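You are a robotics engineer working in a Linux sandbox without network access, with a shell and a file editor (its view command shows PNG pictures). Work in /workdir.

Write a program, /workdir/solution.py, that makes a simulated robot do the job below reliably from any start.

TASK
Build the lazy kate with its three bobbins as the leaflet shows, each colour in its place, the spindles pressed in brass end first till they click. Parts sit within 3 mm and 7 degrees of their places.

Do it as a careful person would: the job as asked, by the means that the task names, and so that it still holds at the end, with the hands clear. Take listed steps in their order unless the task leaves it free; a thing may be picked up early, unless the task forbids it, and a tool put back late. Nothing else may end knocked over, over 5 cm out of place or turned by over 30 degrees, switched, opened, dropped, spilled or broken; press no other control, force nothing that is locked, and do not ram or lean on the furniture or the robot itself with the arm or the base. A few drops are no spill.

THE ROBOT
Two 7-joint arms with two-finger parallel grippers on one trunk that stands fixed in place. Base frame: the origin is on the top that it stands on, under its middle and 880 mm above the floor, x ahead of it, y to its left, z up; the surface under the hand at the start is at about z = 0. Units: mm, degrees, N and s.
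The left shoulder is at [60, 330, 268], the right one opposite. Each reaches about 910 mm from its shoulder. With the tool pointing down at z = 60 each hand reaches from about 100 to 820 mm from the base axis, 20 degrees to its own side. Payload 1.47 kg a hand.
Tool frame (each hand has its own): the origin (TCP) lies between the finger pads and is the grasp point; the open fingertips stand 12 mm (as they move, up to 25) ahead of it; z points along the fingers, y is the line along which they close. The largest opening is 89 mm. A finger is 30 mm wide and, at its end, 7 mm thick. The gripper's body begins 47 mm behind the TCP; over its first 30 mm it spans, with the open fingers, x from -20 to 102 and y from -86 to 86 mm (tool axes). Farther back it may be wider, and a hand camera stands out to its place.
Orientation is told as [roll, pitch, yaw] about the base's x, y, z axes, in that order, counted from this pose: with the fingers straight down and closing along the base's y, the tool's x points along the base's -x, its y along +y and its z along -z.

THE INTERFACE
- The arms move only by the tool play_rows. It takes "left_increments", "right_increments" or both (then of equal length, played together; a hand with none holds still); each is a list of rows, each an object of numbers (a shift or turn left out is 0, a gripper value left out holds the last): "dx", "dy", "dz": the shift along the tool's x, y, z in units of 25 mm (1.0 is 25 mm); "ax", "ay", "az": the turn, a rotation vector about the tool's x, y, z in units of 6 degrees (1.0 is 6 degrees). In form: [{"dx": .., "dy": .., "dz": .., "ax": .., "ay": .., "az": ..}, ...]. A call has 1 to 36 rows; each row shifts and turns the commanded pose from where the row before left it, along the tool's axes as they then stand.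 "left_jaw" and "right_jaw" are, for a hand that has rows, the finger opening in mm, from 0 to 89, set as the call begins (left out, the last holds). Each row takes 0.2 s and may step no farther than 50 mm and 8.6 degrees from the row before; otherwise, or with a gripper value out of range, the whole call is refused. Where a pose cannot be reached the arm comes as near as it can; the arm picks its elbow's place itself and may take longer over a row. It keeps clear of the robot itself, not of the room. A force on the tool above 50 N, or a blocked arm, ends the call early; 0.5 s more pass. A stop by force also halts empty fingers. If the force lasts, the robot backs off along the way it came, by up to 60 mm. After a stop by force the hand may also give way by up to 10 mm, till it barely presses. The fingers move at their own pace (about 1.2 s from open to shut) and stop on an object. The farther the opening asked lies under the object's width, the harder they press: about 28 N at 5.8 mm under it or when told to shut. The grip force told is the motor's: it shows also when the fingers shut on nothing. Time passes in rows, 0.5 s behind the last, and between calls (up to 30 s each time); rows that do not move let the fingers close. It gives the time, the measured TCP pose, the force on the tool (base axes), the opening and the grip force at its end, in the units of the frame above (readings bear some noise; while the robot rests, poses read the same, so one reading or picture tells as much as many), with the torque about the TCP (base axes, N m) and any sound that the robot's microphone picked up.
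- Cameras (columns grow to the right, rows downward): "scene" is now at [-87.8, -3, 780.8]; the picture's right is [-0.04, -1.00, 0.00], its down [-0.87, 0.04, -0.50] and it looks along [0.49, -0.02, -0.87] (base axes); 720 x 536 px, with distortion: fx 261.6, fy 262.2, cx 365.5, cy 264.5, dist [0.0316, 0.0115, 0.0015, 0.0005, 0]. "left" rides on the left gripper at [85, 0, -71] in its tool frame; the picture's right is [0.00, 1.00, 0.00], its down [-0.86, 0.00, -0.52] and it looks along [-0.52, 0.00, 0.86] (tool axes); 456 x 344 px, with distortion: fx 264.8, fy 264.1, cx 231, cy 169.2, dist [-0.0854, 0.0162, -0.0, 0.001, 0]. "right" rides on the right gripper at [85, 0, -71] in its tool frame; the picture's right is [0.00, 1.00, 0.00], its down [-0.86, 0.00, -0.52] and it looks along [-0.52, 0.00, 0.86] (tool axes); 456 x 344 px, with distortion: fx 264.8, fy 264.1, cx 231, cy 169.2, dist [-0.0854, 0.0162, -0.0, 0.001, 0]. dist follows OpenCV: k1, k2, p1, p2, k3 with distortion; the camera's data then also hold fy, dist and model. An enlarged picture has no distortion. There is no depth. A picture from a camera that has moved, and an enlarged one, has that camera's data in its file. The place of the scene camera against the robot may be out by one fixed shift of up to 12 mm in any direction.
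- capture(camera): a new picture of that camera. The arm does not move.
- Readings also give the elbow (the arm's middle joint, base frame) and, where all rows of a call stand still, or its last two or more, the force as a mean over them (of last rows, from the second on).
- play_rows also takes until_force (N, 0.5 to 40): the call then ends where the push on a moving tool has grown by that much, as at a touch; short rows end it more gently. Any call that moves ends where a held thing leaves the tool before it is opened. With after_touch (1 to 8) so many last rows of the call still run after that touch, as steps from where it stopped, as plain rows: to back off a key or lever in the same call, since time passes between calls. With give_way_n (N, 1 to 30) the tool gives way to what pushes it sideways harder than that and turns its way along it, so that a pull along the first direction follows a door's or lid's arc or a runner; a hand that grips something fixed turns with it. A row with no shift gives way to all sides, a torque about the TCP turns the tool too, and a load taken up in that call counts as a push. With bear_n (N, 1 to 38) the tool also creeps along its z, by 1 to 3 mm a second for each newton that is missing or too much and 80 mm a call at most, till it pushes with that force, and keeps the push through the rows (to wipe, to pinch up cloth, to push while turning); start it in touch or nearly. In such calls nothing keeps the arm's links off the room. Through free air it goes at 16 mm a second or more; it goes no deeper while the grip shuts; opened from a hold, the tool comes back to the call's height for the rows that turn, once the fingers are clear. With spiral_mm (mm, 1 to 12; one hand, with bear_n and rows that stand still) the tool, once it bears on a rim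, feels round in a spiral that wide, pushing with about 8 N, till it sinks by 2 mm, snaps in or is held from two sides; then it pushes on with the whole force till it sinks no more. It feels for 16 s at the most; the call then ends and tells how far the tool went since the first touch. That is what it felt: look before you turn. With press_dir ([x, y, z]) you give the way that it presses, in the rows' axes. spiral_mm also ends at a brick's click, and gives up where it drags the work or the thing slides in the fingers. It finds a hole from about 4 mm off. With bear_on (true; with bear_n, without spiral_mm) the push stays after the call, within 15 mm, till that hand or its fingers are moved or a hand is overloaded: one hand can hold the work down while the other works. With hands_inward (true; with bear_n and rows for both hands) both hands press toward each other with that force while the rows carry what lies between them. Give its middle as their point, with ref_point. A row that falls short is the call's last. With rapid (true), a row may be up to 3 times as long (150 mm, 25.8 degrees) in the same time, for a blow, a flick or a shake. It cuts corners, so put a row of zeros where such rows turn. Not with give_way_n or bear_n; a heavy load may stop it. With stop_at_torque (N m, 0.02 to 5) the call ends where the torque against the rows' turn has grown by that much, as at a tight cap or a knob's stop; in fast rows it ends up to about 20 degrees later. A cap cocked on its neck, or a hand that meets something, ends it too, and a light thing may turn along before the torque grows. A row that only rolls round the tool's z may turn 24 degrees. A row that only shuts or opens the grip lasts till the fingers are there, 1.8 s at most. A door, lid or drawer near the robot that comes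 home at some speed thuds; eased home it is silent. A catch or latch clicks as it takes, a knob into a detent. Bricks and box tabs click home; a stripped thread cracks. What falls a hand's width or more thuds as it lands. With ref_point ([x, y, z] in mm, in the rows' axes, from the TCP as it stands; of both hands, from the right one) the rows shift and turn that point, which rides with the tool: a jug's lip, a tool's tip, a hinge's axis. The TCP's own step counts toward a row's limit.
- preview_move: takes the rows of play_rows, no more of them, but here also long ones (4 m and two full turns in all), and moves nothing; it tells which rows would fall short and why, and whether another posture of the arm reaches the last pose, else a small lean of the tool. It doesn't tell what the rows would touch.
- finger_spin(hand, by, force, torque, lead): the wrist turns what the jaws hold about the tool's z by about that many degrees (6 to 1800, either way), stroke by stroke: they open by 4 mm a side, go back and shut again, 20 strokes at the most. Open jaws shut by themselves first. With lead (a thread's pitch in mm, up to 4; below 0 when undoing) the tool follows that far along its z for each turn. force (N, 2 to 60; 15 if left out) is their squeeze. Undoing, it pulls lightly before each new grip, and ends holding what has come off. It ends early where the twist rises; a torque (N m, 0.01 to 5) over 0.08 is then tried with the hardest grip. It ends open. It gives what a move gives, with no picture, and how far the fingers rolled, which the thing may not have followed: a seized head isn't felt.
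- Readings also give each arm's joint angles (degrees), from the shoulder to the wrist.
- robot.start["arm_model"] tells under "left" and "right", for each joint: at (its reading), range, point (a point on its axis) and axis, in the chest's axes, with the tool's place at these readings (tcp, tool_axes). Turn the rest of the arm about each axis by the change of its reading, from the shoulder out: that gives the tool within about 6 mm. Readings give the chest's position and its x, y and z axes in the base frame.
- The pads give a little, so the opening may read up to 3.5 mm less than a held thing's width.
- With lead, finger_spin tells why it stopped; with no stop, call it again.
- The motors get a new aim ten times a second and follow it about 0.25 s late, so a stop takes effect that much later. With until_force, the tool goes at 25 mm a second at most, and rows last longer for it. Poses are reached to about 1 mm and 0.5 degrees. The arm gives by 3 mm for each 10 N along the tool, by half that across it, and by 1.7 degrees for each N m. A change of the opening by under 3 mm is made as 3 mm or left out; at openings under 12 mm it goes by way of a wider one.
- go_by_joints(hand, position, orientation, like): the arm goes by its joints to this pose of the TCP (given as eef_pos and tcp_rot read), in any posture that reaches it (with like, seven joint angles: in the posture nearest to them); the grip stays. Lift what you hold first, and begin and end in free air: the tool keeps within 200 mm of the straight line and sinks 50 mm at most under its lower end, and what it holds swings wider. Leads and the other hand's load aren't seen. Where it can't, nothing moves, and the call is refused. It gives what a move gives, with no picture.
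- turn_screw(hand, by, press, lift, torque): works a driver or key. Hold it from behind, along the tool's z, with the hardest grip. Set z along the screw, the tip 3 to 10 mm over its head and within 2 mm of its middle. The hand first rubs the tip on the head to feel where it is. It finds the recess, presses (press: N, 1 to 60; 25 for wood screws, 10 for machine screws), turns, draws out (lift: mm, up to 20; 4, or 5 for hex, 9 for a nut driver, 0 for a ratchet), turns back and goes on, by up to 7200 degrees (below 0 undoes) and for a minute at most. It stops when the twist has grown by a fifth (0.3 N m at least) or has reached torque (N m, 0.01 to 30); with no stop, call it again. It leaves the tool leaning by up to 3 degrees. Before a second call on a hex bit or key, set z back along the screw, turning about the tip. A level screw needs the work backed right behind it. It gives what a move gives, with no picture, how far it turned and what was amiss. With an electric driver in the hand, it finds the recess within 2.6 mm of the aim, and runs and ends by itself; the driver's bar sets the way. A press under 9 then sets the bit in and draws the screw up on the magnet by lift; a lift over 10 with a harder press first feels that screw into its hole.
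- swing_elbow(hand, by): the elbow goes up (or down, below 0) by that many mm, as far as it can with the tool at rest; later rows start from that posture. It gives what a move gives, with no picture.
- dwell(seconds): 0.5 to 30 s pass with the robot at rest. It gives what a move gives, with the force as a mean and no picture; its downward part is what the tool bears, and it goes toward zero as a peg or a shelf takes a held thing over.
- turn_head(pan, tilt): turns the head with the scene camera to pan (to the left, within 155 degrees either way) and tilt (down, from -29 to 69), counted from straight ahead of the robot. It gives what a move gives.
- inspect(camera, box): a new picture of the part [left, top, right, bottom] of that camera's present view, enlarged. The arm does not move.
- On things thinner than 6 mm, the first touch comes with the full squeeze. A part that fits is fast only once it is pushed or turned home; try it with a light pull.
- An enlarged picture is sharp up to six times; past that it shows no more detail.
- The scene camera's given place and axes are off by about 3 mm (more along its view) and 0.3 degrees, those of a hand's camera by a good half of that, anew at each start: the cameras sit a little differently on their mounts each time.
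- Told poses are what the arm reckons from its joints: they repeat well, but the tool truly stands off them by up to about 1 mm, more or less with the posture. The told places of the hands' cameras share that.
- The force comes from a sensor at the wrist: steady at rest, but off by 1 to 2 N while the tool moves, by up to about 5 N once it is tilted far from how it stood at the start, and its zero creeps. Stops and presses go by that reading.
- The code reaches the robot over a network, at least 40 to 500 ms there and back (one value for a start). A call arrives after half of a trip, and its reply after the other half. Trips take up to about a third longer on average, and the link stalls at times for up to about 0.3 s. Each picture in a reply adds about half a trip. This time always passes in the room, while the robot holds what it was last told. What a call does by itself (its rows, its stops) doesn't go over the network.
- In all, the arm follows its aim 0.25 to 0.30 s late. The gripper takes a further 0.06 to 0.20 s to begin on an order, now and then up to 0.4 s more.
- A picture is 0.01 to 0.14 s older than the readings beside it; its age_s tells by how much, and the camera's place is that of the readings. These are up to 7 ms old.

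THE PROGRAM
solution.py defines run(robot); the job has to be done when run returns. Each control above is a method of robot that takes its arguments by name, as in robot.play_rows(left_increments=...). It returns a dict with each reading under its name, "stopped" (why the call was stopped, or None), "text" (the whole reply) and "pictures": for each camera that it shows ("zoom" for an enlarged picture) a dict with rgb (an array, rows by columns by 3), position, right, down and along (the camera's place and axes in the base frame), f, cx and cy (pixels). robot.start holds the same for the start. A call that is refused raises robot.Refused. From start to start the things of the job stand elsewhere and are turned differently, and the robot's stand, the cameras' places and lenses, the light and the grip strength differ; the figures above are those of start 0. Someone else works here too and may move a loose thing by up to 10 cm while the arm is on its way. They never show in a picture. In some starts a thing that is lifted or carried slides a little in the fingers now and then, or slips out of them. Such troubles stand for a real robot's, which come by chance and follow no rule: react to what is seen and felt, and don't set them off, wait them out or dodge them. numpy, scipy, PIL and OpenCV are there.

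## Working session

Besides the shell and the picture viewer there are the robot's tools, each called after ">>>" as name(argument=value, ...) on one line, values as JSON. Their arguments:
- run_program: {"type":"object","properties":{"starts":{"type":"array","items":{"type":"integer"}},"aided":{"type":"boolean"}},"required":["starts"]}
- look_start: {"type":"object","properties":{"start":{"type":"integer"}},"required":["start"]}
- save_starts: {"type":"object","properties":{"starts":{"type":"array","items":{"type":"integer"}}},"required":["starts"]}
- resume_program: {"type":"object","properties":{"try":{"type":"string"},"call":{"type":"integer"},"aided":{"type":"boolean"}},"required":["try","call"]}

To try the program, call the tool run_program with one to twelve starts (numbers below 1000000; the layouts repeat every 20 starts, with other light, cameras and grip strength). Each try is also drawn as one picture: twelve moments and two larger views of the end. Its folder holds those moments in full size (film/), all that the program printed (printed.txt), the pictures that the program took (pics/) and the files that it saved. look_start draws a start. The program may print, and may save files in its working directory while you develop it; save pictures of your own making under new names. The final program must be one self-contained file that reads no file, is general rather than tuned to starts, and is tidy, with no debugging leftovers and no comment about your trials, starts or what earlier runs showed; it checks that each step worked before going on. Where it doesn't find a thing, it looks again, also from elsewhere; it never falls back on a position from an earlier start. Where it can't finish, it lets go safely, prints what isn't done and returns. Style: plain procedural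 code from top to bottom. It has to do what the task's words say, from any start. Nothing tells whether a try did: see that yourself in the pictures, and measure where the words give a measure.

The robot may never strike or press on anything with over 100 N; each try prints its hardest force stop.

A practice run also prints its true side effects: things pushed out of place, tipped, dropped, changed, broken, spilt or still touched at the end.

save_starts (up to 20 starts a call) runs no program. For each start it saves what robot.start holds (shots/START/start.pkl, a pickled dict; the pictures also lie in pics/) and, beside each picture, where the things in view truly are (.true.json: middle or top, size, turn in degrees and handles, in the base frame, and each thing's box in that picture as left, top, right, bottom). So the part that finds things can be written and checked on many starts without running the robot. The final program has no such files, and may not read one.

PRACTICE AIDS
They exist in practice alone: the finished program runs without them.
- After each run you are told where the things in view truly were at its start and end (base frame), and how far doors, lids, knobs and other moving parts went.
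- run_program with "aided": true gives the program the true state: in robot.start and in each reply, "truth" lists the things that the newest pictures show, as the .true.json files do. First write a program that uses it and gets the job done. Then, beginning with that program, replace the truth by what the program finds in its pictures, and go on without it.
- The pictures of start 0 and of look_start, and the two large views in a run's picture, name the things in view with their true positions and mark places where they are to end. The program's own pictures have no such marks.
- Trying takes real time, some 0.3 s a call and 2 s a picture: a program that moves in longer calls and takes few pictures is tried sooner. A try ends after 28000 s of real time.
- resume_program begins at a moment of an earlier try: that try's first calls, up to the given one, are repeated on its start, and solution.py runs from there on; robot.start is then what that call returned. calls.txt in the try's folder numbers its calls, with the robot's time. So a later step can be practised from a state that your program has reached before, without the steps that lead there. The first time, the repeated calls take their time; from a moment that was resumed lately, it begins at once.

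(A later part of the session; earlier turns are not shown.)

```bash
cd /workdir; ls; ls dev; cat mk.sh; wc -l dev/p[1-5].py; cat dev/p1.py
```

```text
bak
dev
dump.py
dump.txt
m1.png
m2.png
mk.sh
mont.py
pics
runs
shots
solution.py
start0
col.py
drop.py
drop3.py
e1.py
e10.py
e2.py
e3.py
e4.py
e5.py
e6.py
e7.py
e8.py
e9.py
ed.py
geo.py
hook.py
kn.py
lg.sh
lib0.py
p1.py
p2.py
p3.py
p4.py
p5.py
res.py
rl.py
sl.sh
slog.py
t1.py
t2.py
t3.py
t4.py
t5.py
t6.py
t7.py
t8.py
tl.py
u1.py
u10.py
u11.py
u12.py
u13.py
u14.py
u15.py
u16.py
u17.py
u18.py
u19.py
u2.py
u20.py
u21.py
u22.py
u23.py
u3.py
u4.py
u5.py
u6.py
u7.py
u8.py
u9.py
x1.py
#!/bin/bash
cat "$@" > /workdir/solution.py
  170 dev/p1.py
  210 dev/p2.py
  316 dev/p3.py
  245 dev/p4.py
  708 dev/p5.py
 1649 total
"""Builds the lazy kate with its three bobbins as the leaflet shows.

The head camera finds the fixtures, the loose parts and the leaflet's colour order.
The hand cameras fit each part's edges before it is taken, while it is held and after
it is put on. Units are mm, degrees and N; a pose is a pair (position, rotation).
"""
import cv2
import numpy as np
from scipy.spatial.transform import Rotation

EYE = np.eye(3)
UP = EYE[2]
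NOISE = np.random.default_rng(0).normal(size=(12, 900, 6))
STATE = {}


# ---------------------------------------------------------------- poses

def turn(axis, degrees):
    return Rotation.from_rotvec(np.multiply(axis, degrees), degrees=True).as_matrix()


def unit(v):
    return v / (np.linalg.norm(v, axis=-1, keepdims=True) + 1e-9)


def compose(a, b):
    return a[0] + a[1] @ b[0], a[1] @ b[1]


def invert(a):
    return -a[1].T @ a[0], a[1].T


def apply(pose, points):
    return pose[0] + np.asarray(points, float) @ pose[1].T


def raised(pose, by):
    return pose[0] + UP * by, pose[1]


def swung(pose, pivot, rotation):
    return pivot + rotation @ (pose[0] - pivot), rotation @ pose[1]


def angle(a, b):
    return np.degrees(np.arccos(np.clip(unit(a) @ unit(b), -1, 1)))


def turn_onto(a, b):
    """The least rotation that takes the direction a to b."""
    return turn(unit(np.cross(a, b)), angle(a, b))


def grid(*axes):
    return np.stack(np.meshgrid(*axes, indexing="ij"), -1).reshape(-1, len(axes)).astype(float)


def span(low, high, step):
    return np.linspace(low, high, int(np.ceil(abs(high - low) / step)) + 1)


# ---------------------------------------------------------------- shapes
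# A shape lies about its middle with z up as it is built in. It holds its edges
# (points with tangents), points on its skin, and what tells inside from outside.

def circle(radius, middle, u=EYE[0], v=EYE[1]):
    a = np.linspace(0, 2 * np.pi, int(12 + 1.3 * radius), endpoint=False)[:, None]
    return np.hstack([middle + radius * (np.cos(a) * u + np.sin(a) * v), np.cos(a) * v - np.sin(a) * u])


def line(a, b, step=4):
    a, b = np.array(a, float), np.array(b, float)
    count = max(int(np.linalg.norm(b - a) / step), 3)
    points = a + (b - a) * (np.arange(count)[:, None] + 0.5) / count
    return np.hstack([points, np.tile(unit(b - a), (count, 1))])


def frame_lines(x, y, z, corner=0, step=4, at=(0, 0, 0)):
    sides = [line([s * x, corner - y, z], [s * x, y - corner, z], step) for s in (-1, 1)]
    sides += [line([corner - x, s * y, z], [x - corner, s * y, z], step) for s in (-1, 1)]
    return np.vstack(sides) + np.r_[at, 0, 0, 0]


def block_skin(low, high, step):
    points = grid(*[span(a, b, step) for a, b in zip(low, high)])
    return points[((points == low) | (points == high)).any(1)]


def lathe(outline, rims, walls=(), bulge=()):
    """A turned part: its outline (r, z), the corners that show as rims, its straight walls, its rounded part."""
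    outline = np.array(outline, float)
    section = np.zeros((1700, 400), np.uint8)
    cv2.fillPoly(section, [np.round(outline * 10 + (0, 850)).astype(np.int32)], 1)
    skin = []
    for a, b in zip(outline, np.roll(outline, -1, 0)):
        for r, z in np.linspace(a, b, int(np.linalg.norm(b - a) / 4) + 1, endpoint=False):
            skin += [(r * np.cos(t), r * np.sin(t), z) for t in span(0, 2 * np.pi, 4 / (r + 1))[1:]]
    return dict(edges=np.vstack([circle(r, UP * z) for r, z in rims]), skin=np.array(skin), walls=walls,
                bulge=np.array([point[:3] for r, z in bulge for point in circle(r, UP * z)]),
                section=cv2.erode(section, np.ones((7, 7), np.uint8)), half=outline[:, 1].max(), step=4)


def block(x, y, low, high, edges, step=4):
    skin = block_skin([-x, -y, low], [x, y, high], step)
    return dict(edges=np.vstack(edges), skin=skin, walls=(), bulge=(), box=([-x, -y, low], [x, y, high]),
                half=-low, step=step)


def make_shapes():
    pad = [(5.8, -4), (15.9, -4), (15.9, 4), (5.8, 4), (4.4, 2.6), (4.4, -2.6)]
    pulley = [(5.8, -8), (28, -8), (28, -4), (24, 0), (28, 4), (28, 8), (12.6, 8), (11.2, 6.6), (11.2, 3),
              (4.4, 3), (4.4, -6.6)]
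    disc = [(12.6, -5.5), (28, -5.5), (28, 2.5), (25, 5.5), (4.4, 5.5), (4.4, 0.9), (5.8, -0.5), (11.2, -0.5),
            (11.2, -4.1)]
    core = [(5.8, -40), (10.9, -40), (10.9, 40), (5.8, 40), (4.4, 38.6), (4.4, -38.6)]
    knob = [(0, -13.5), (8.2, -13.5), (8.2, -8.3), (11.85, -3.4), (11.9, 5), (9.2, 10.5), (4.6, 13.5), (0, 13.5)]
    spindle = [(0, -78), (4, -78), (4, 50), (3, 50), (3, 76.5), (1.5, 78), (0, 78)]
    shapes = dict(
        pad=lathe(pad, pad[:4], [(15.9, -4, 4)]),
        pulley=lathe(pulley, pulley[:3] + pulley[4:7] + pulley[8:10], [(28, -8, -4), (28, 4, 8)]),
        disc=lathe(disc, disc[:5] + disc[6:8], [(28, -5.5, 2.5)]),
        core=lathe(core, core, [(10.9, -40, 40)]),
        knob=lathe(knob, [(8.2, -13.5), (4.9, -13.5)], [(8.2, -13.5, -8.2)], knob[2:-1]),
        spindle=lathe(spindle, [(4, -78), (4, -58), (4, 50), (3, 76.5)], [(4, -78, 50), (3, 50, 76.5)]),
        bar=block(12, 105, -5, 5, [frame_lines(12, 105, z, 5) for z in (-5, 5)]
                  + [circle(3.5, [0, y, z]) for y in (-85, 0, 85) for z in (-5, 5)]),
        post=block(7, 10, -58.5, 31.5, [frame_lines(7, 10, z, 0, 2) for z in (-58.5, 31.5)]
                   + [line([x, y, -58], [x, y, 31]) for x in (-7, 7) for y in (-10, 10)]
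                   + [circle(r, UP * 45, EYE[1], UP) for r in (9.7, 13.5)]),
        base=block(62.7, 125, -13, 13, [frame_lines(62.7, 125, 13, 12, 10), frame_lines(7.2, 10.2, 13, 0, 2, MORTISE)]
                   + [circle(4.3, hole + UP * 13) for hole in HOLES], 6),
        rack=block(15, 97.5, -10, 10, [frame_lines(15, 97.5, z, 4, 5) for z in (-10, 10)]),
        board=block(149, 439, -6, 6, [frame_lines(149, 439, 6, 0, 14)], 30),
        leaflet=block(148.5, 210, -0.5, 0.5, [frame_lines(148.5, 210, 0.5, 0, 8)], 10))
    shapes["post"]["skin"] = np.vstack([shapes["post"]["skin"], circle(13.5, UP * 45, EYE[1], UP)[:, :3]])
    for shape in shapes.values():
        shape["size"] = np.linalg.norm(shape["skin"], axis=1).max()
    return shapes


HOLES = np.array([[20, 85, 0], [20, 0, 0], [20, -85, 0]])  # in the base, from left to right
MORTISE = np.array([-43.2, 0, 0])
SHAPES = make_shapes()


def is_inside(shape, points):
    if "box" in shape:
        return ((points > np.add(shape["box"][0], 0.3)) & (points < np.add(shape["box"][1], -0.3))).all(-1)
    column = np.clip(np.hypot(points[..., 0], points[..., 1]) * 10, 0, 399).astype(int)
    return shape["section"][np.clip(points[..., 2] * 10 + 850, 0, 1699).astype(int), column] > 0


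def seen_edges(shape, eye):
    """The shape's edges and outlines that show from the point eye (in its own frame)."""
    edges = [shape["edges"]]
    for radius, low, high in shape["walls"]:
        side = np.arccos(min(radius / (np.hypot(*eye[:2]) + 1e-6), 1))
        for a in np.arctan2(eye[1], eye[0]) + np.array([-side, side]):
            x, y = radius * np.cos(a), radius * np.sin(a)
            edges.append(line([x, y, low], [x, y, high], 3))
    if len(shape["bulge"]):
        u, rays = unit(np.cross(eye, [0.31, 0.95, 0.02])), shape["bulge"] - eye
        flat = np.c_[rays @ u, rays @ np.cross(unit(eye), u)] / (rays @ unit(eye))[:, None]
        corners = shape["bulge"][cv2.convexHull(np.float32(1000 * flat), returnPoints=False).ravel()]
        edges += [line(a, b)[1:2] for a, b in zip(corners, np.roll(corners, -1, 0))]
    edges = np.vstack(edges)
    rays = edges[:, None, :3] + unit(eye - edges[:, :3])[:, None] * np.geomspace(0.6, 90, 40)[:, None]
    return edges[~is_inside(shape, rays).any(1)]
```

```bash
cd /workdir; cat dev/p2.py dev/p3.py
```

```text
# ---------------------------------------------------------------- pictures
# Colours as log red/green, log blue/green and log brightness, against the board's grey.

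COLOURS = dict(
    board=[(0, 0, 0.1), (0, 0, -0.4)],
    table=[(-0.38, -0.08, 0.22), (-0.22, -0.06, 0.45), (-0.44, -0.09, -0.1)],
    cream=[(0.08, -0.16, 0.5), (0.08, -0.17, 0.1)],
    paper=[(0.02, -0.05, 0.45)],
    wood=[(0.23, -0.33, 0.2), (0.27, -0.42, -0.1)],
    walnut=[(0.37, -0.33, -0.3), (0.27, -0.2, -0.15), (0.35, -0.3, -0.8)],
    orange=[(0.5, -0.52, 0.2), (0.62, -0.7, -0.2)],
    brass=[(0.3, -0.85, -0.1)],
    purple=[(0.35, 0.48, 0), (0.4, 0.5, -0.5), (0.2, 0.3, 0.2)],
    teal=[(-0.58, -0.02, -0.05), (-0.85, -0.04, -0.5), (-0.42, 0, -0.2)],
    black=[(0, 0, -1.3)])
SWATCHES = np.array([c for tones in COLOURS.values() for c in tones], np.float32)
SWATCH_NAMES = np.array([name for name, tones in COLOURS.items() for _ in tones])


def log_colour(rgb):
    r, g, b = cv2.split(np.log(rgb.astype(np.float32) + 8))
    return cv2.merge([r - g, b - g, (r + g + b) / 3])


def make_view(picture, pose, camera):
    """A picture with its camera, and maps of how clearly an edge runs in which direction."""
    lens = np.array([[picture["f"], 0, picture["cx"] - 0.5], [0, picture["f"], picture["cy"] - 0.5], [0, 0, 1]])
    image = cv2.GaussianBlur(picture["rgb"].astype(np.float32), (0, 0), 1)
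    weighted = log_colour(image + 12) * np.float32([1.5, 1.5, 1])
    gx, gy = cv2.Sobel(weighted, -1, 1, 0, scale=1 / 8), cv2.Sobel(weighted, -1, 0, 1, scale=1 / 8)
    xx, yy, xy = (gx * gx).sum(2), (gy * gy).sum(2), (gx * gy).sum(2)
    level = cv2.dilate(xx + yy, np.ones((5, 5), np.uint8)) + 6 * np.median(xx + yy) + 0.006 ** 2
    return dict(camera=camera, told=pose, lens=lens, colour=log_colour(image),
                edges={0: cv2.merge([(xx - yy) / level, 2 * xy / level])})


def camera_pose(view):
    position, axes = compose(view["told"], STATE["mount_error"][view["camera"]])
    return position + STATE["bias"][view["camera"]], axes


def project(view, points):
    position, axes = invert(camera_pose(view))
    u, v, depth = cv2.split(cv2.transform(np.float32(points).reshape(1, -1, 3), view["lens"] @ np.c_[axes, position]))
    depth = np.maximum(depth, 1)
    return cv2.merge([u / depth, v / depth]).reshape(*np.shape(points)[:-1], 2)


def on_level(view, pixels, z):
    """Where the rays of these pixels meet the height z."""
    position, axes = camera_pose(view)
    rays = np.c_[pixels, np.ones(len(pixels))] @ np.linalg.inv(view["lens"]).T @ axes.T
    return position + rays * ((z - position[2]) / np.minimum(rays[:, 2], -1e-3))[:, None]


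def pixels_per_mm(view, point):
    return view["lens"][0, 0] / np.linalg.norm(point - camera_pose(view)[0])


def sample(image, pixels):
    return cv2.remap(image, np.float32(pixels), None, cv2.INTER_LINEAR)


def in_picture(view, pixels):
    height, width = view["colour"].shape[:2]
    u, v = pixels[..., 0], pixels[..., 1]
    return (u > 1) & (v > 1) & (u < width - 2) & (v < height - 5)


def set_grey(view):
    """Takes the grey of the board, which fills most of the room before the robot, as the camera's neutral colour."""
    pixels = grid(*[range(0, size, 4) for size in view["colour"].shape[1::-1]])
    colour = view["colour"][pixels[:, 1].astype(int), pixels[:, 0].astype(int)]
    near = (abs(on_level(view, pixels, 0)[:, :2] - (330, 0)) < (170, 450)).all(1) & (colour[:, 2] > 3.8)
    STATE["grey"][view["camera"]] = np.median(colour[near & (abs(colour[:, :2] - (-0.04, 0)) < 0.2).all(1)], 0)


def scale_of(view):
    """A picture's pixels per mm on the table."""
    return pixels_per_mm(view, on_level(view, np.array([view["colour"].shape[1::-1]]) / 2, 0)[0])


def lighting(view, colour):
    """How sun and shade tint the bare board around each pixel."""
    step = int(8 * scale_of(view)) + 1
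    coarse = colour[::step, ::step]
    ground = on_level(view, grid(*map(range, coarse.shape[:2]))[:, ::-1] * step, BOARD_TOP)
    bare = (abs(STATE["floor"][cells_of(ground)] - BOARD_TOP) < 1).reshape(coarse.shape[:2])
    bare &= (abs(coarse) < (0.25, 0.3, 1)).all(-1)
    tint = np.zeros_like(coarse)
    for row, column in np.ndindex(bare.shape):
        near = np.s_[max(row - 5, 0):row + 6, max(column - 5, 0):column + 6]
        if bare[near].sum() > 25:
            tint[row, column] = np.median(coarse[near][bare[near]], 0)
    return cv2.resize(tint, colour.shape[1::-1])


def colour_mask(view, *names):
    if "swatch" not in view:
        colour = (view["colour"] - STATE["grey"][view["camera"]]).astype(np.float32)
        if "leaflet" in STATE["fixtures"]:
            colour -= lighting(view, colour)
        weights = np.float32([1, 1, 0.08])
        view["swatch"] = np.argmin([((colour - s) ** 2) @ weights for s in SWATCHES], 0)
    return np.isin(SWATCH_NAMES, names)[view["swatch"]].astype(np.float32)


def silhouettes(view, things, grow=2):
    mask = np.zeros(view["colour"].shape[:2], np.uint8)
    for thing in things:
        pixels = project(view, apply(thing["pose"], SHAPES[thing["kind"]]["skin"]))
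        hull = cv2.convexHull(np.clip(pixels, -3000, 3000).round().astype(np.int32))
        cv2.fillPoly(mask, [hull], 1)
        cv2.polylines(mask, [hull], True, 1, 1 + int(2 * grow * pixels_per_mm(view, thing["pose"][0])))
    return mask > 0


# ---------------------------------------------------------------- fitting shapes to pictures

USUAL_EDGES = {kind: len(seen_edges(shape, np.array([250, 150, 500]))) for kind, shape in SHAPES.items()}


def template(view, kind, pose):
    """The points of a shape's visible edges, with the direction that each has in the picture."""
    edges = seen_edges(SHAPES[kind], apply(invert(pose), camera_pose(view)[0]))
    pixels = project(view, apply(pose, edges[:, :3]))
    along = project(view, apply(pose, edges[:, :3] + 0.1 * edges[:, 3:])) - pixels
    double = 2 * np.arctan2(along[:, 1], along[:, 0])
    return edges[:, :3], -np.float32(np.c_[np.cos(double), np.sin(double)]), in_picture(view, pixels)


def edge_score(view, points, directions, blur):
    """How well each column of points lies on edges of these directions, from -1 to 1."""
    level = int(np.clip(np.log2(max(blur * pixels_per_mm(view, points[0, 0]), 0.5)) + 1, 0, 5))
    if level not in view["edges"]:
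        sigma = 2.0 ** (level - 1)
        view["edges"][level] = cv2.GaussianBlur(view["edges"][0], (0, 0), sigma) * np.hypot(1, sigma / 1.3)
    seen = sample(view["edges"][level], project(view, points))
    return (directions[:, 0] @ seen[..., 0] + directions[:, 1] @ seen[..., 1]) / len(points)


def placed_points(positions, rotations, points):
    """Each point (rows) under each pose (columns)."""
    poses = np.dstack([np.broadcast_to(rotations, (len(positions), 3, 3)), positions]).reshape(-1, 4)
    return (np.float32(np.c_[points, np.ones(len(points))]) @ np.float32(poses.T)).reshape(len(points), -1, 3)


def spindle_marks(view, positions, rotations):
    """For each pose, how clearly a spindle's brass stands out from its shaft, and its shaft shines against its flanks."""
    axis = project(view, placed_points(positions, rotations, grid([0], [0], span(-75, 70, 4))))
    side = unit((axis[-1] - axis[0])[:, ::-1] * (1, -1)) * pixels_per_mm(view, positions[0])
    left, *middle, right = (sample(view["colour"], axis + side * by) for by in (-6.5, -2, 0, 2, 6.5))
    middle = np.mean(middle, 0)
    yellow, shine = middle @ (-0.5, -1, 0), (middle - np.maximum(left, right))[6:, :, 2]
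    return np.clip((yellow[:4].mean(0) - yellow[6:].mean(0) - 0.06) / 0.4, 0, 1), np.clip(shine / 0.35, 0, 1).mean(0)


def with_gloss(score, view, kind, positions, rotations):
    """Edge scores; for a lying spindle, whose edges are faint, they count along with its marks."""
    if kind != "spindle" or abs(np.reshape(rotations, (-1, 9))[0, 8]) > 0.5 or any(STATE["held"].values()):
        return score
    brass, shine = spindle_marks(view, positions, rotations)
    return np.maximum(0.5 * score + 0.45 * shine * (0.4 + 0.6 * brass), score)


def fit(views, kind, pose, spread, axes=EYE, resting=False, stiffness=0.0, pivot=None):
    """The pose near this one that lies best on the pictures' edges, and its score.

    spread is how far it may be off along and about the given axes, which run through its
    middle or the pivot. A resting thing takes its height from what it lies on.
    """
    shape, spread = SHAPES[kind], np.array(spread, float)
    free = spread > 0
    count = (120, 120, 150, 300, 500, 700, 900)[free.sum()]
    mean, root, best = np.zeros(6), np.diag(spread), pose
    for noise in NOISE:
        trials = mean + noise[:count] @ root.T
        trials[0] = mean
        turns = Rotation.from_rotvec(trials[:, 3:] @ axes.T, degrees=True).as_matrix()
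        positions, rotations = swung(pose, pose[0] if pivot is None else pivot, turns)
        positions += trials[:, :3] @ axes.T
        if resting:
            positions[:, 2] = resting_height(kind, positions, rotations, not spread[3:5].any())
        best = positions[0], rotations[0]
        scatter = (positions + rotations @ shape["skin"][0]).std(0).max()
        if scatter < 0.04:
            break
        score = -stiffness * (trials[:, free] ** 2 / spread[free] ** 2).sum(1)
        for view in views:
            points, directions, shown = template(view, kind, best)
            if shown.sum() > 10:
                points = placed_points(positions, rotations, points[shown])
                on_edges = edge_score(view, points, directions[shown], max(0.4 * scatter, 0.12))
                score = score + with_gloss(on_edges, view, kind, positions, rotations) / len(views)
        elite = trials[np.argsort(score)[-count // 12:]]
        mean = elite.mean(0)
        values, vectors = np.linalg.eigh(1.3 * np.cov(elite.T) + 0.06 * root @ root.T)
        root = vectors * np.sqrt(np.maximum(values, 0))
    return best, np.mean([match(view, kind, best) for view in views])


def match(view, kind, pose):
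    """How well a shape lies on a picture's edges; a pose that explains more of them counts for more."""
    points, directions, shown = template(view, kind, pose)
    if shown.sum() <= 10:
        return 0.0
    score = edge_score(view, apply(pose, points[shown])[:, None], directions[shown], 0.25)
    return with_gloss(score * min(shown.sum() / USUAL_EDGES[kind], 1.3) ** 0.45, view, kind, pose[0][None], pose[1])[0]


# ---------------------------------------------------------------- the room as a map of heights
# A thing is a dict with its kind, colour and pose.

CELL = 2
CORNER = (-100, -900)
CELLS = (500, 900)
BOARD_TOP = 12


def all_things():
    """Everything known that stands on the board or the table."""
    return [thing for kind, thing in STATE["fixtures"].items() if kind != "board"] + STATE["built"] + STATE["loose"]


def cells_of(points):
    return tuple(np.clip((points[..., i] - CORNER[i]) / CELL + 0.5, 0, CELLS[i] - 1).astype(np.int32) for i in (0, 1))


def spread_out(heights, by):
    disc = cv2.getStructuringElement(cv2.MORPH_ELLIPSE, (2 * int(abs(by) / CELL) + 1,) * 2)
    return cv2.dilate(heights, disc) if by > 0 else cv2.erode(heights, disc)


def height_map(things):
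    heights = np.zeros(CELLS, np.float32)
    for thing in things:
        points = apply(thing["pose"], SHAPES[thing["kind"]]["skin"])
        layer, outline = np.zeros(CELLS, np.float32), np.zeros(CELLS, np.uint8)
        index = cells_of(points)
        np.maximum.at(layer, index, points[:, 2])
        cv2.fillPoly(outline, [cv2.convexHull(np.c_[index[1], index[0]].astype(np.int32))], 1)
        size = int(SHAPES[thing["kind"]]["step"] / CELL) + 3 | 1
        heights = np.maximum(heights, cv2.dilate(layer, np.ones((size, size), np.uint8)) * outline)
    return heights


def lay_floor():
    """The heights that loose parts can lie on, and where they can't lie: far from the board."""
    tops = [thing for kind, thing in STATE["fixtures"].items() if kind != "leaflet"]
    STATE["floor"] = spread_out(height_map(tops), -2)
    STATE["foreign"] = cv2.distanceTransform(np.uint8(STATE["floor"] == 0), cv2.DIST_L2, 3) * CELL > 140


def resting_height(kind, positions, rotations, level):
    """How high a shape's middle lies in each pose: borne by its middle if level, else by any of its skin."""
    skin = SHAPES[kind]["skin"]
    points = placed_points(positions * 0, rotations, skin[::len(skin) // 160 * 2 + 1])
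    return (STATE["floor"][cells_of(np.float32(positions) + points * (0.3 if level else 1))] - points[..., 2]).max(0)


def edging(view):
    """The board's wooden edging in a picture."""
    band = np.zeros(view["colour"].shape[:2], np.uint8)
    if "board" in STATE["fixtures"]:
        pose = STATE["fixtures"]["board"]["pose"]
        for points in (apply(pose, SHAPES["board"]["edges"][:, :3] - UP * depth) for depth in (0, 9)):
            outline = cv2.convexHull(np.clip(project(view, points), -3000, 3000).astype(np.int32))
            cv2.polylines(band, [outline], True, 1, int(14 * pixels_per_mm(view, pose[0])) + 1)
    return band > 0


def map_clutter(views):
    """How high unknown things may stand on each spot: up to where the ground shows behind them."""
    spots = np.c_[grid(range(CELLS[0]), range(CELLS[1])) * CELL + CORNER, STATE["floor"].ravel()]
    heights = np.full(len(spots), np.inf)
    for view in views:
        strange = (colour_mask(view, "board", "table") == 0) & ~silhouettes(view, all_things(), 3) & ~edging(view)
        strange = cv2.morphologyEx(np.float32(strange), cv2.MORPH_OPEN, np.ones((3, 3)))
        strange = cv2.morphologyEx(strange, cv2.MORPH_CLOSE, np.ones((7, 7)))
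        index = np.flatnonzero(in_picture(view, project(view, spots)))
        own, rise = np.full(len(spots), np.inf), 0
        while len(index) and rise < 150:
            own[index] = rise
            u, v = np.clip(project(view, spots[index] + UP * rise), 0, np.array(strange.shape[::-1]) - 1).astype(int).T
            index, rise = index[strange[v, u] > 0], rise + 5
        heights = np.minimum(heights, own)
    heights = np.where(np.isfinite(heights) & (heights > 10), spots[:, 2] + heights - 5, 0)
    STATE["clutter"] = heights.reshape(CELLS).astype(np.float32)


# ---------------------------------------------------------------- finding things

def attitudes(tilts, headings, spins=(0,)):
    """Rotations that lean a shape by each tilt toward each heading."""
    return [turn(UP, heading) @ turn(EYE[1], tilt) @ turn(UP, spin)
            for tilt in tilts for heading in headings for spin in spins]


def around(step, end=360):
    return range(0, end, step)


SQUARE = attitudes([0], range(-15, 16, 3))
FLAT = attitudes([0], [0]) + attitudes([22], around(45))
STEEP = attitudes([45], around(30)) + attitudes([68, 90], around(20))
OVERTURNED = attitudes([135, 158], around(30)) + attitudes([112], around(20))
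# For each kind: its colours (None: its own), its usual and its rarer ways of lying, the step of
# the search, and how far its middle may be from the nearest spot of its colour.
LOOKS = dict(
    base=(["walnut"], SQUARE, [], 6, 0),
    board=(["board"], SQUARE, [], 12, 0),
    rack=(["wood"], SQUARE, [], 5, 6),
    leaflet=(["paper", "board", "cream"], attitudes([-61], range(-15, 16, 3)), [], 8, 30),
    spindle=(["brass", "wood", "orange"], FLAT[:1] + attitudes([90], around(3)),
             attitudes([75, 105], around(3)), 3, 3),
    pad=(["cream", "paper"], FLAT, STEEP, 2.5, 6),
    pulley=(None, FLAT + attitudes([180], [0]), STEEP + OVERTURNED, 3, 6),
    core=(None, FLAT[:1] + attitudes([90], around(8, 180)), attitudes([45, 70], around(10)), 3, 3),
    disc=(None, FLAT + attitudes([180], [0]), STEEP + OVERTURNED, 3, 6),
    bar=(["walnut"], attitudes([0], around(3, 180)), attitudes([10, 25], around(4), [90]), 4, 5),
    knob=(["wood"], FLAT[:1] + attitudes([90], around(20)), attitudes([180], [0]), 2.5, 2),
    post=(["wood"], attitudes([90], around(6), (0, 90)),
          attitudes([0], around(20, 180)) + attitudes([72, 108], around(8)), 4, 3))


def colour_points(kind):
    """Points of a shape that show its colour."""
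    skin = SHAPES[kind]["skin"]
    skin = skin[skin[:, 2] < dict(spindle=-59, post=31).get(kind, np.inf)]
    middle = skin.mean(0)
    return middle + 0.85 * (skin[::len(skin) // 80 * 2 + 1] - middle)


def colour_share(view, kind, mask, positions, rotation):
    """How much of a shape shows its colour in each position."""
    pixels = project(view, placed_points(positions, rotation, colour_points(kind)))
    share = sample(mask, pixels).sum(0) / np.maximum(in_picture(view, pixels).sum(0), 0.6 * len(pixels))
    return np.minimum(share, 1.5 * spindle_marks(view, positions, rotation)[0]) if kind == "spindle" else share


def quality(view, thing):
    """How well a thing shows in a picture where it is believed to be, from 0 to about 1."""
    if thing.get("racked"):
        return match(view, thing["kind"], thing["pose"])
    mask = colour_mask(view, *(LOOKS[thing["kind"]][0] or [thing["colour"]]))
    share = colour_share(view, thing["kind"], mask, thing["pose"][0][None], thing["pose"][1])[0]
    return match(view, thing["kind"], thing["pose"]) * min(1, 0.2 + share / 0.7)


def rough_guesses(view, kind, colour, known, rotations, area=None):
    """Tries the kind in each rotation on every unexplained spot of its colour; the best come first."""
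    names, _, _, step, reach = LOOKS[kind]
    mask = colour_mask(view, *(names or [colour]))
    scale = scale_of(view)
    spots = mask * ~silhouettes(view, known, 1)
    thin, thick = (cv2.morphologyEx(spots, cv2.MORPH_OPEN, np.ones((int(size * scale) + 1,) * 2)) for size in (3, 13))
    spots = np.where(edging(view) & (names is not None), thick, thin)
    spots = cv2.dilate(spots, np.ones((int(2 * reach * scale) + 1,) * 2))
    pixels = grid(*[np.arange(0, size, step * scale) for size in mask.shape[::-1]])
    pixels = pixels[spots[pixels[:, 1].astype(int), pixels[:, 0].astype(int)] > 0]
    ground = on_level(view, pixels, 130 if kind == "leaflet" else 20)[:, :2]
    if area is None:
        inside = ~STATE["foreign"][cells_of(ground)]
    else:
        inside = ((ground > area[0]) & (ground < area[1])).all(1)
    pixels, patches = pixels[inside], (ground[inside] // (30 * step)) @ (1000, 1)
    middle, guesses = colour_points(kind).mean(0), []
    for patch in np.unique(patches):
        seeds = pixels[patches == patch]
        for rotation in rotations:
            anchor, level = rotation @ middle, tilt_of(kind, rotation) < 0.5
            positions = on_level(view, seeds, 20) - anchor
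            for _ in range(2):
                positions[:, 2] = resting_height(kind, positions, rotation, level)
                positions = on_level(view, seeds, positions[:, 2] + anchor[2]) - anchor
            share = colour_share(view, kind, mask, positions, rotation)
            if share.max() < 0.35:
                continue
            keep = np.argsort(-share)[:np.clip((share > share.max() - 0.25).sum(), 1, 300)]
            points, directions, shown = template(view, kind, (positions[keep[0]], rotation))
            if shown.sum() > 10:
                score = edge_score(view, placed_points(positions[keep], rotation, points), directions, 0.6 * step)
                score = with_gloss(score, view, kind, positions[keep], rotation) * np.minimum(1, 0.2 + share[keep] / 0.7)
                guesses.append((score.max(), (positions[keep[score.argmax()]], rotation)))
    return sorted(guesses, key=lambda guess: -guess[0])


def levelled(kind, rotation):
    """The nearest way in which a thing would stand or lie on a flat top."""
    if "box" in SHAPES[kind]:
        axis = rotation[:, abs(rotation[2]).argmax()]
    else:
        axis = rotation[:, 2] if abs(rotation[2, 2]) > 0.7 else unit(UP - rotation[2, 2] * rotation[:, 2])
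    return turn_onto(axis * np.sign(axis[2]), UP) @ rotation


def tilt_of(kind, rotation):
    """By how much a thing leans from that."""
    return np.degrees(Rotation.from_matrix(levelled(kind, rotation) @ rotation.T).magnitude())


def settle(view, thing, slack):
    """A thing fitted on what it lies on: as on a flat top or, if that fits clearly better, leaning."""
    kind, pose = thing["kind"], thing["pose"]
    size, options = SHAPES[kind]["size"], []
    swing = 0 if abs(pose[1][2, 2]) > 0.9999 and "box" not in SHAPES[kind] else 60 * slack / size
    if tilt_of(kind, pose[1]) < 0.5:
        pose, _ = fit([view], kind, pose, [slack, slack, 0, 0, 0, swing], resting=True)
        options.append(dict(thing, pose=pose, quality=quality(view, dict(thing, pose=pose))))
    if not options or 0.15 < options[0]["quality"] < 0.6 and kind != "knob":
        lean = min(300 / size, 8)
        pose, _ = fit([view], kind, pose, [slack, slack, 0, lean, lean, swing], resting=True)
        if tilt_of(kind, pose[1]) > 0.8 * lean:
            options.append(dict(thing, pose=pose, quality=quality(view, dict(thing, pose=pose)) - 0.06))
        elif not options:
            return settle(view, dict(thing, pose=(pose[0], levelled(kind, pose[1]))), slack)
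    best = max(options, key=lambda option: option["quality"])
    return dict(best, quality=best["quality"] - 0.05 * (best["pose"][1][2, 2] < -0.5))


def candidates(view, kind, colour, known, count, rare=False):
    """The best guesses for so many things of a kind, each fitted."""
    tried = []
    for score, pose in rough_guesses(view, kind, colour, known, LOOKS[kind][2 if rare else 1]):
        near = [other for other in tried if np.linalg.norm(other[0] - pose[0]) < 25]
        shown = in_picture(view, project(view, apply(pose, SHAPES[kind]["skin"]))).mean()
        if score > 0.12 and shown > 0.6 and len(near) < 3 and len(tried) < 3 + 3 * count:
            tried.append(pose)
    return [settle(view, dict(kind=kind, colour=colour, pose=pose), 0.7 * LOOKS[kind][3]) for pose in tried]


def overlap(a, b):
    """Whether two things would take up the same room."""
    if np.linalg.norm(a["pose"][0] - b["pose"][0]) > SHAPES[a["kind"]]["size"] + SHAPES[b["kind"]]["size"]:
        return False
    return any(is_inside(SHAPES[one["kind"]], apply(compose(invert(one["pose"]), other["pose"]),
                                                    0.8 * SHAPES[other["kind"]]["skin"])).mean() > 0.1
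               for one, other in ((a, b), (b, a)))


def is_free(thing, others):
    """Whether a part could be there: not on foreign ground nor in one of the others, though a spindle may lie across them."""
    others = [other for other in others if (other["kind"] == "spindle") == (thing["kind"] == "spindle")]
    return not STATE["foreign"][cells_of(thing["pose"][0])] and not any(overlap(thing, other) for other in others)


def missing_parts():
    """The (kind, colour) pairs of the parts that are neither built in nor known to lie somewhere."""
    missing = list(STATE["parts"])
    for thing in STATE["built"] + STATE["loose"]:
        missing.remove((thing["kind"], thing["colour"]))
    return missing


def find_parts(views):
    """Adds to the loose parts those of the missing ones that the pictures show."""
    for rare, least in ((False, 0.45), (False, 0.3), (True, 0.3)):
        found, missing = [], missing_parts()
        for kind, colour in sorted(set(missing), key=str):
            alike = ["leaflet"] + dict(bar=[] if rare else ["base"]).get(kind, ["rack"])
            known = STATE["built"] + STATE["loose"] + STATE["mistaken"] + [STATE["fixtures"][name] for name in alike]
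            for view in views:
                found += candidates(view, kind, colour, known, missing.count((kind, colour)), rare)
        for thing in sorted(found, key=lambda one: -one["quality"]):
            if thing["quality"] > least and (thing["kind"], thing["colour"]) in missing_parts():
                if is_free(thing, all_things() + STATE["mistaken"]):
                    STATE["loose"].append(thing)


def find_racked(views):
    """Adds those of the missing spindles, and the post, that stand in the rack."""
    rack = STATE["fixtures"]["rack"]["pose"]
    for kind in ("post", "spindle"):
        slots = apply(rack, [[0, y, SHAPES[kind]["half"] - 6] for y in span(-90, 90, 1.5)])
        scores = np.zeros((len(views), len(slots)))
        for row, view in zip(scores, views):
            for part in np.array_split(np.arange(len(slots)), 6):
                points, directions, _ = template(view, kind, (slots[part].mean(0), rack[1]))
                row[part] = edge_score(view, placed_points(slots[part], rack[1], points), directions, 1)
        for _ in range(missing_parts().count((kind, None))):
            for thing in STATE["loose"] + STATE["mistaken"]:
                scores[:, np.linalg.norm(slots - thing["pose"][0], axis=1) < 36] = -1
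            view, slot = np.unravel_index(scores.argmax(), scores.shape)
            pose, score = fit([views[view]], kind, (slots[slot], rack[1]), [0.7, 1, 0, 0.5, 0, 0], rack[1], stiffness=0.005)
            if score > 0.25:
                STATE["loose"].append(dict(kind=kind, colour=None, pose=pose, quality=score, racked=True))


def find_fixtures(view):
    """Finds the base, the board under it, the rack and the leaflet behind them; tells whether all are there."""
    fixtures = STATE["fixtures"] = {}
    STATE["floor"] = np.full(CELLS, BOARD_TOP, np.float32)
    area = np.array([[70, -720], [640, 720]])
    for kind in ("base", "board", "rack", "leaflet"):
        step, found = LOOKS[kind][3], []
        if kind == "board":
            base = fixtures["base"]["pose"]
            guesses = [(apply(base, [x, 0, -19]), base[1]) for x in (60, 75, 90)]
        else:
            guesses = [pose for _, pose in rough_guesses(view, kind, None, all_things(), LOOKS[kind][1], area)[:4]]
        for pose in guesses:
            spread = np.array([step, step, 0, 0, 0, 1.5])
            pose, _ = fit([view], kind, pose, spread, resting=kind == "leaflet")
            pose, _ = fit([view], kind, pose, spread / 4, resting=kind == "leaflet")
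            found.append(dict(kind=kind, colour=None, pose=pose))
        fixtures[kind] = max(found, key=lambda thing: quality(view, thing), default=None)
        if not found or quality(view, fixtures[kind]) < 0.27:
            return False
        if kind == "board":
            area = fixtures["board"]["pose"][0][:2] + np.array([[-160, -440], [160, 440]])
        if kind == "rack":
            lay_floor()
            area = fixtures["board"]["pose"][0][:2] + np.array([[170, -450], [350, 450]])
    return True


def colour_order(view):
    """The bobbins' colours from left to right in the leaflet's picture of the finished kate."""
    panel = grid(span(-140, -72, 1), span(-45, 85, 1), [0.5])
    pixels = project(view, apply(STATE["fixtures"]["leaflet"]["pose"], panel))[None]
    weights = {colour: sample(colour_mask(view, colour), pixels)[0] for colour in ("teal", "orange", "purple")}
    if min(weight.sum() for weight in weights.values()) < 15:
        return None
    return sorted(weights, key=lambda colour: -np.median(panel[weights[colour] > 0.5, 1]))
```

```bash
cd /workdir; cat dev/p4.py
```

```text
# ---------------------------------------------------------------- the robot

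SIDES = dict(left=1, right=-1)
OTHER = dict(left="right", right="left")
FINGERS_DOWN = np.diag([-1.0, 1, -1])
PARKING = dict(left=([330, 400, 340], [47, -44, -37, 128, -25, 90, -161]),
               right=([330, -400, 340], [55, -45, -50, 128, -33, 90, -161]))


class Mishap(Exception):
    """A step didn't work; the text tells what was seen or felt."""


def ask(control, **arguments):
    reply = getattr(STATE["robot"], control)(**arguments)
    if "left_eef_pos" in reply:
        STATE["reading"] = reply
    STATE["heard"] += "".join(row for row in reply["text"].splitlines() if row.startswith("heard"))
    return reply


def reading(hand, name):
    return np.array(STATE["reading"][f"{hand}_{name}"], float)


def tool_rotation(roll, pitch, yaw):
    return Rotation.from_euler("xyz", [roll, pitch, yaw], degrees=True).as_matrix() @ FINGERS_DOWN


def tool_pose(hand):
    return reading(hand, "eef_pos") + STATE["bias"][hand], tool_rotation(*reading(hand, "tcp_rot"))


def picture_pose(picture):
    axes = np.array([picture["right"], picture["down"], picture["along"]]).T
    return np.array(picture["position"], float), Rotation.from_matrix(axes).as_matrix()


def note_camera(camera):
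    """Notes a camera's lens, and its place on its hand or in the room."""
    picture = ask("capture", camera=camera)["pictures"][camera]
    pose = picture_pose(picture)
    STATE["cameras"][camera] = dict(
        f=picture["f"], middle=np.array([picture["cx"], picture["cy"]]), size=np.array(picture["rgb"].shape[1::-1]),
        pose=compose(invert(tool_pose(camera)), pose) if camera in SIDES else pose)


def look(camera, points=None, margin=0):
    """A view of these points with a margin around them, or of all that the camera sees."""
    data = STATE["cameras"][camera]
    low, high = np.zeros(2), data["size"]
    if points is not None:
        seen = apply(invert(compose(tool_pose(camera), data["pose"]) if camera in SIDES else data["pose"]), points)
        depth = np.maximum(seen[:, 2:], 40)
        pixels, border = data["middle"] + data["f"] * seen[:, :2] / depth, data["f"] * margin / depth
        low, high = np.clip((pixels - border).min(0), 0, high), np.clip((pixels + border).max(0), 0, high)
        size = data["size"] * max(((high - low) / data["size"]).max(), 0.17)
        low = np.clip((low + high - size) / 2, 0, data["size"] - size)
        high = low + size
    picture = ask("inspect", camera=camera, box=[int(round(value)) for value in (*low, *high)])["pictures"]["zoom"]
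    return make_view(picture, picture_pose(picture), camera)


def lean_and_yaw(hand, rotation):
    """A tool's lean from upright, as a rotation vector, and its yaw within what the wrist can turn."""
    lean = unit(np.cross(UP, -rotation[:, 2])) * angle(UP, -rotation[:, 2])
    level = turn(lean, -1) @ rotation @ FINGERS_DOWN
    middle = 135 * SIDES[hand]
    return lean, middle + (np.degrees(np.arctan2(level[1, 0], level[0, 0])) - middle + 180) % 360 - 180


def way(hand, start, goal, step):
    """Poses that lead from start to goal, easing in and out, with the longest step as given; gently up and down."""
    (lean, yaw), (end_lean, end_yaw) = lean_and_yaw(hand, start[1]), lean_and_yaw(hand, goal[1])
    turning = np.linalg.norm(end_lean - lean) + abs(end_yaw - yaw)
    length = np.linalg.norm(goal[0] - start[0])
    if np.linalg.norm((goal[0] - start[0])[:2]) < 0.3 * length:
        step *= 0.55
    count = int(max(1.4 * length / step, turning / 8.3)) + 1
    return [(start[0] + (goal[0] - start[0]) * (t - 0.4 * np.sin(2 * np.pi * t) / (2 * np.pi)),
             turn(lean + (end_lean - lean) * t, 1) @ tool_rotation(0, 0, yaw + (end_yaw - yaw) * t))
            for t in np.arange(1, count + 1) / count]


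def rows_along(start, poses):
    steps = [compose(invert(a), b) for a, b in zip([start] + poses, poses)]
    values = [np.r_[shift / 25, Rotation.from_matrix(twist).as_rotvec(degrees=True) / 6] for shift, twist in steps]
    return [dict(zip(("dx", "dy", "dz", "ax", "ay", "az"), row.tolist())) for row in values]


def follow(hand, poses, opening=None, **options):
    """Plays the poses; tells whether the hand went through them without being stopped."""
    if opening is not None:
        options[f"{hand}_jaw"] = float(opening)
    for first in range(0, len(poses), 36):
        part = poses[first:first + 36]
        stopped = ask("play_rows", **{f"{hand}_increments": rows_along(STATE["aim"][hand], part)}, **options)["stopped"]
        STATE["aim"][hand] = tool_pose(hand) if stopped else part[-1]
        held = STATE["held"][hand]
        if held and ("left the tool" in (stopped or "") or reading(hand, "width") < held["width"] - 6):
            STATE["held"][hand], STATE["aim"][hand] = None, tool_pose(hand)
            raise Mishap(f"the {held['kind']} slipped out of the fingers")
        if stopped:
            return False
    return True


def move(hand, *poses, opening=None, step=45, tolerance=3.5):
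    """Moves through free air by way of these poses, and makes up for what is left of the way."""
    STATE["parked"][hand] = False
    for _ in range(4):
        corners = [STATE["aim"][hand], *poses]
        if not follow(hand, [pose for a, b in zip(corners, poses) for pose in way(hand, a, b, step)], opening):
            raise Mishap(f"the {hand} hand was stopped on its way")
        shift, twist = compose(invert(poses[-1]), tool_pose(hand))
        if max(np.linalg.norm(shift), 100 * Rotation.from_matrix(twist).magnitude()) < tolerance:
            return
        STATE["aim"][hand], poses = tool_pose(hand), poses[-1:]
    raise Mishap(f"the {hand} hand didn't reach its place")


def line_up(hand, goal, points, tolerance):
    """Moves to the goal, and edges on till these points of the tool stand right over their places."""
    move(hand, goal, step=25)
    for _ in range(4):
        misses = (apply(goal, points) - apply(tool_pose(hand), points)) * (1, 1, 0)
        if np.linalg.norm(misses, axis=1).max() < tolerance:
            return
        position, rotation = STATE["aim"][hand]
        yaw = Rotation.from_matrix(goal[1] @ tool_pose(hand)[1].T).as_rotvec(degrees=True)[2] * (len(points) > 1)
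        follow(hand, [(position + 0.6 * misses.mean(0), turn(UP, 0.6 * yaw) @ rotation)])


def feel_to(hand, goal, force):
    """Goes slowly and straight to the goal, or till it touches something; tells how much of the way is left."""
    start = STATE["aim"][hand]
    count = int(np.linalg.norm(goal[0] - start[0]) / 5) + 1
    follow(hand, [(position, goal[1]) for position in np.linspace(start[0], goal[0], count + 1)[1:]], until_force=force)
    return (goal[0] - tool_pose(hand)[0]) @ unit(goal[0] - start[0])


def ease_down(hand, depth):
    """Lowers what the hand holds; where it meets a chamfer, the hand pushes slowly and gives way sideways."""
    end, rest = STATE["aim"][hand][0][2] - depth, reading(hand, "contact_force")[2]
    for step, most, force in [(4, depth, 6), (1.4, 9, 24)] * 3 + [(4, depth, 6)]:
        start = STATE["aim"][hand]
        left = start[0][2] - end
        if left < 3.5:
            return
        free = follow(hand, [raised(start, -by) for by in span(0, min(left, most), step)[1:]],
                      until_force=force, give_way_n=2.5)
        STATE["aim"][hand] = tool_pose(hand)
        if force > 6 and (not free or reading(hand, "contact_force")[2] - rest > 14):
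            return


def set_fingers(hand, opening):
    follow(hand, [STATE["aim"][hand]], np.clip(opening, 0, 89))


def let_go(hand):
    STATE["held"][hand] = None
    set_fingers(hand, reading(hand, "width") + 12)


def in_reach(hand, *poses):
    corners = [STATE["aim"][hand], *poses]
    path = [pose for a, b in zip(corners, poses) for pose in way(hand, a, b, 200)[::-4][::-1]]
    return "fall short" not in ask("preview_move", **{f"{hand}_increments": rows_along(corners[0], path)})["text"]


# ---------------------------------------------------------------- keeping clear

def fingertips(opening):
    """How far the fingertips stand ahead of the TCP at this opening."""
    return np.sqrt(55 ** 2 - (opening / 2 - 8.9) ** 2) - 30


def gripper_points(opening, width):
    """Points on a gripper and its wrist, with the room that the fingers sweep from this opening to that width."""
    tip, knuckle = fingertips(opening), 53 + 0.38 * opening
    outline = np.array([(width / 2 + 4, fingertips(width)), (opening / 2 + 7, tip), (opening / 2 + 15, tip - 13),
                        (opening / 2 + 15, tip - 42), (knuckle, tip - 64), (knuckle, -85), (52, -120)])
    profile = np.vstack([np.linspace(a, b, 6) for a, b in zip(outline, outline[1:])])
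    fingers = [(x, side * y, z) for x in span(-15, 15, 5) for side in (-1, 1) for y, z in profile]
    blocks = [((-20, -52, -110), (27, 52, -47), 6), ((-55, -13, -118), (-29, 13, -76), 8),
              ((27, -20, -110), (70, 20, -75), 10), ((70, -24, -85), (102, 24, -50), 8),
              ((-42, -42, -300), (42, 42, -120), 14)]
    return np.vstack([fingers] + [block_skin(*sizes) for sizes in blocks])


def hand_points(hand):
    """The gripper and what it holds, in the tool's frame."""
    held = STATE["held"][hand]
    if not held:
        return gripper_points(reading(hand, "width"), 0)
    return np.vstack([gripper_points(held["width"], held["width"]), apply(held["grip"], SHAPES[held["kind"]]["skin"])])


def known_heights(without=None):
    return np.maximum(STATE["floor"], height_map([thing for thing in all_things() if thing is not without]))


def lifts(points, poses, *height_maps):
    """For each map, how far each pose has to be raised for these points of the tool to clear it."""
    placed = placed_points(np.array([pose[0] for pose in poses]), np.array([pose[1] for pose in poses]), points)
    index = cells_of(placed)
    return [(heights[index] - placed[..., 2]).max(0) for heights in height_maps]


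def route(hand, goal):
    """Corners of a way up, across above everything, and down to the goal."""
    start = STATE["aim"][hand]
    heights = spread_out(np.maximum(np.maximum(known_heights(), STATE["clutter"]), 85), 14)
    across = [(position * (1, 1, 0), rotation) for position, rotation in [start] + way(hand, start, goal, 12)]
    height = lifts(hand_points(hand), across, heights)[0].max() + 15
    return [raised(pose, height - pose[0][2]) for pose in (start, goal) if pose[0][2] < height] + [goal]


def travel(hand, goal, opening=None):
    """Goes along that way; the last of it feelingly, if something unknown may stand there."""
    corners = route(hand, goal)
    doubt = lifts(hand_points(hand), [goal], spread_out(STATE["clutter"], 6))[0][0]
    if doubt <= 0 or len(corners) < 2:
        return move(hand, *corners, opening=opening)
    move(hand, *corners[:-1], opening=opening)
    if feel_to(hand, goal, 5) > 6:
        raise Mishap(f"the {hand} hand touched something on its way down")


def park(hand):
    """Takes an empty hand up and aside, into a posture from which it reaches well."""
    if STATE["parked"][hand]:
        return
    position, joints = PARKING[hand]
    if STATE["aim"][hand][0][2] < 290:
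        move(hand, raised(STATE["aim"][hand], 295 - STATE["aim"][hand][0][2]), tolerance=np.inf)
    try:
        ask("go_by_joints", hand=hand, position=position, orientation=[0, 0, 0], like=joints)
        STATE["aim"][hand] = tool_pose(hand)
    except STATE["robot"].Refused:
        move(hand, (np.array(position, float), FINGERS_DOWN), tolerance=np.inf)
    STATE["parked"][hand] = True
```

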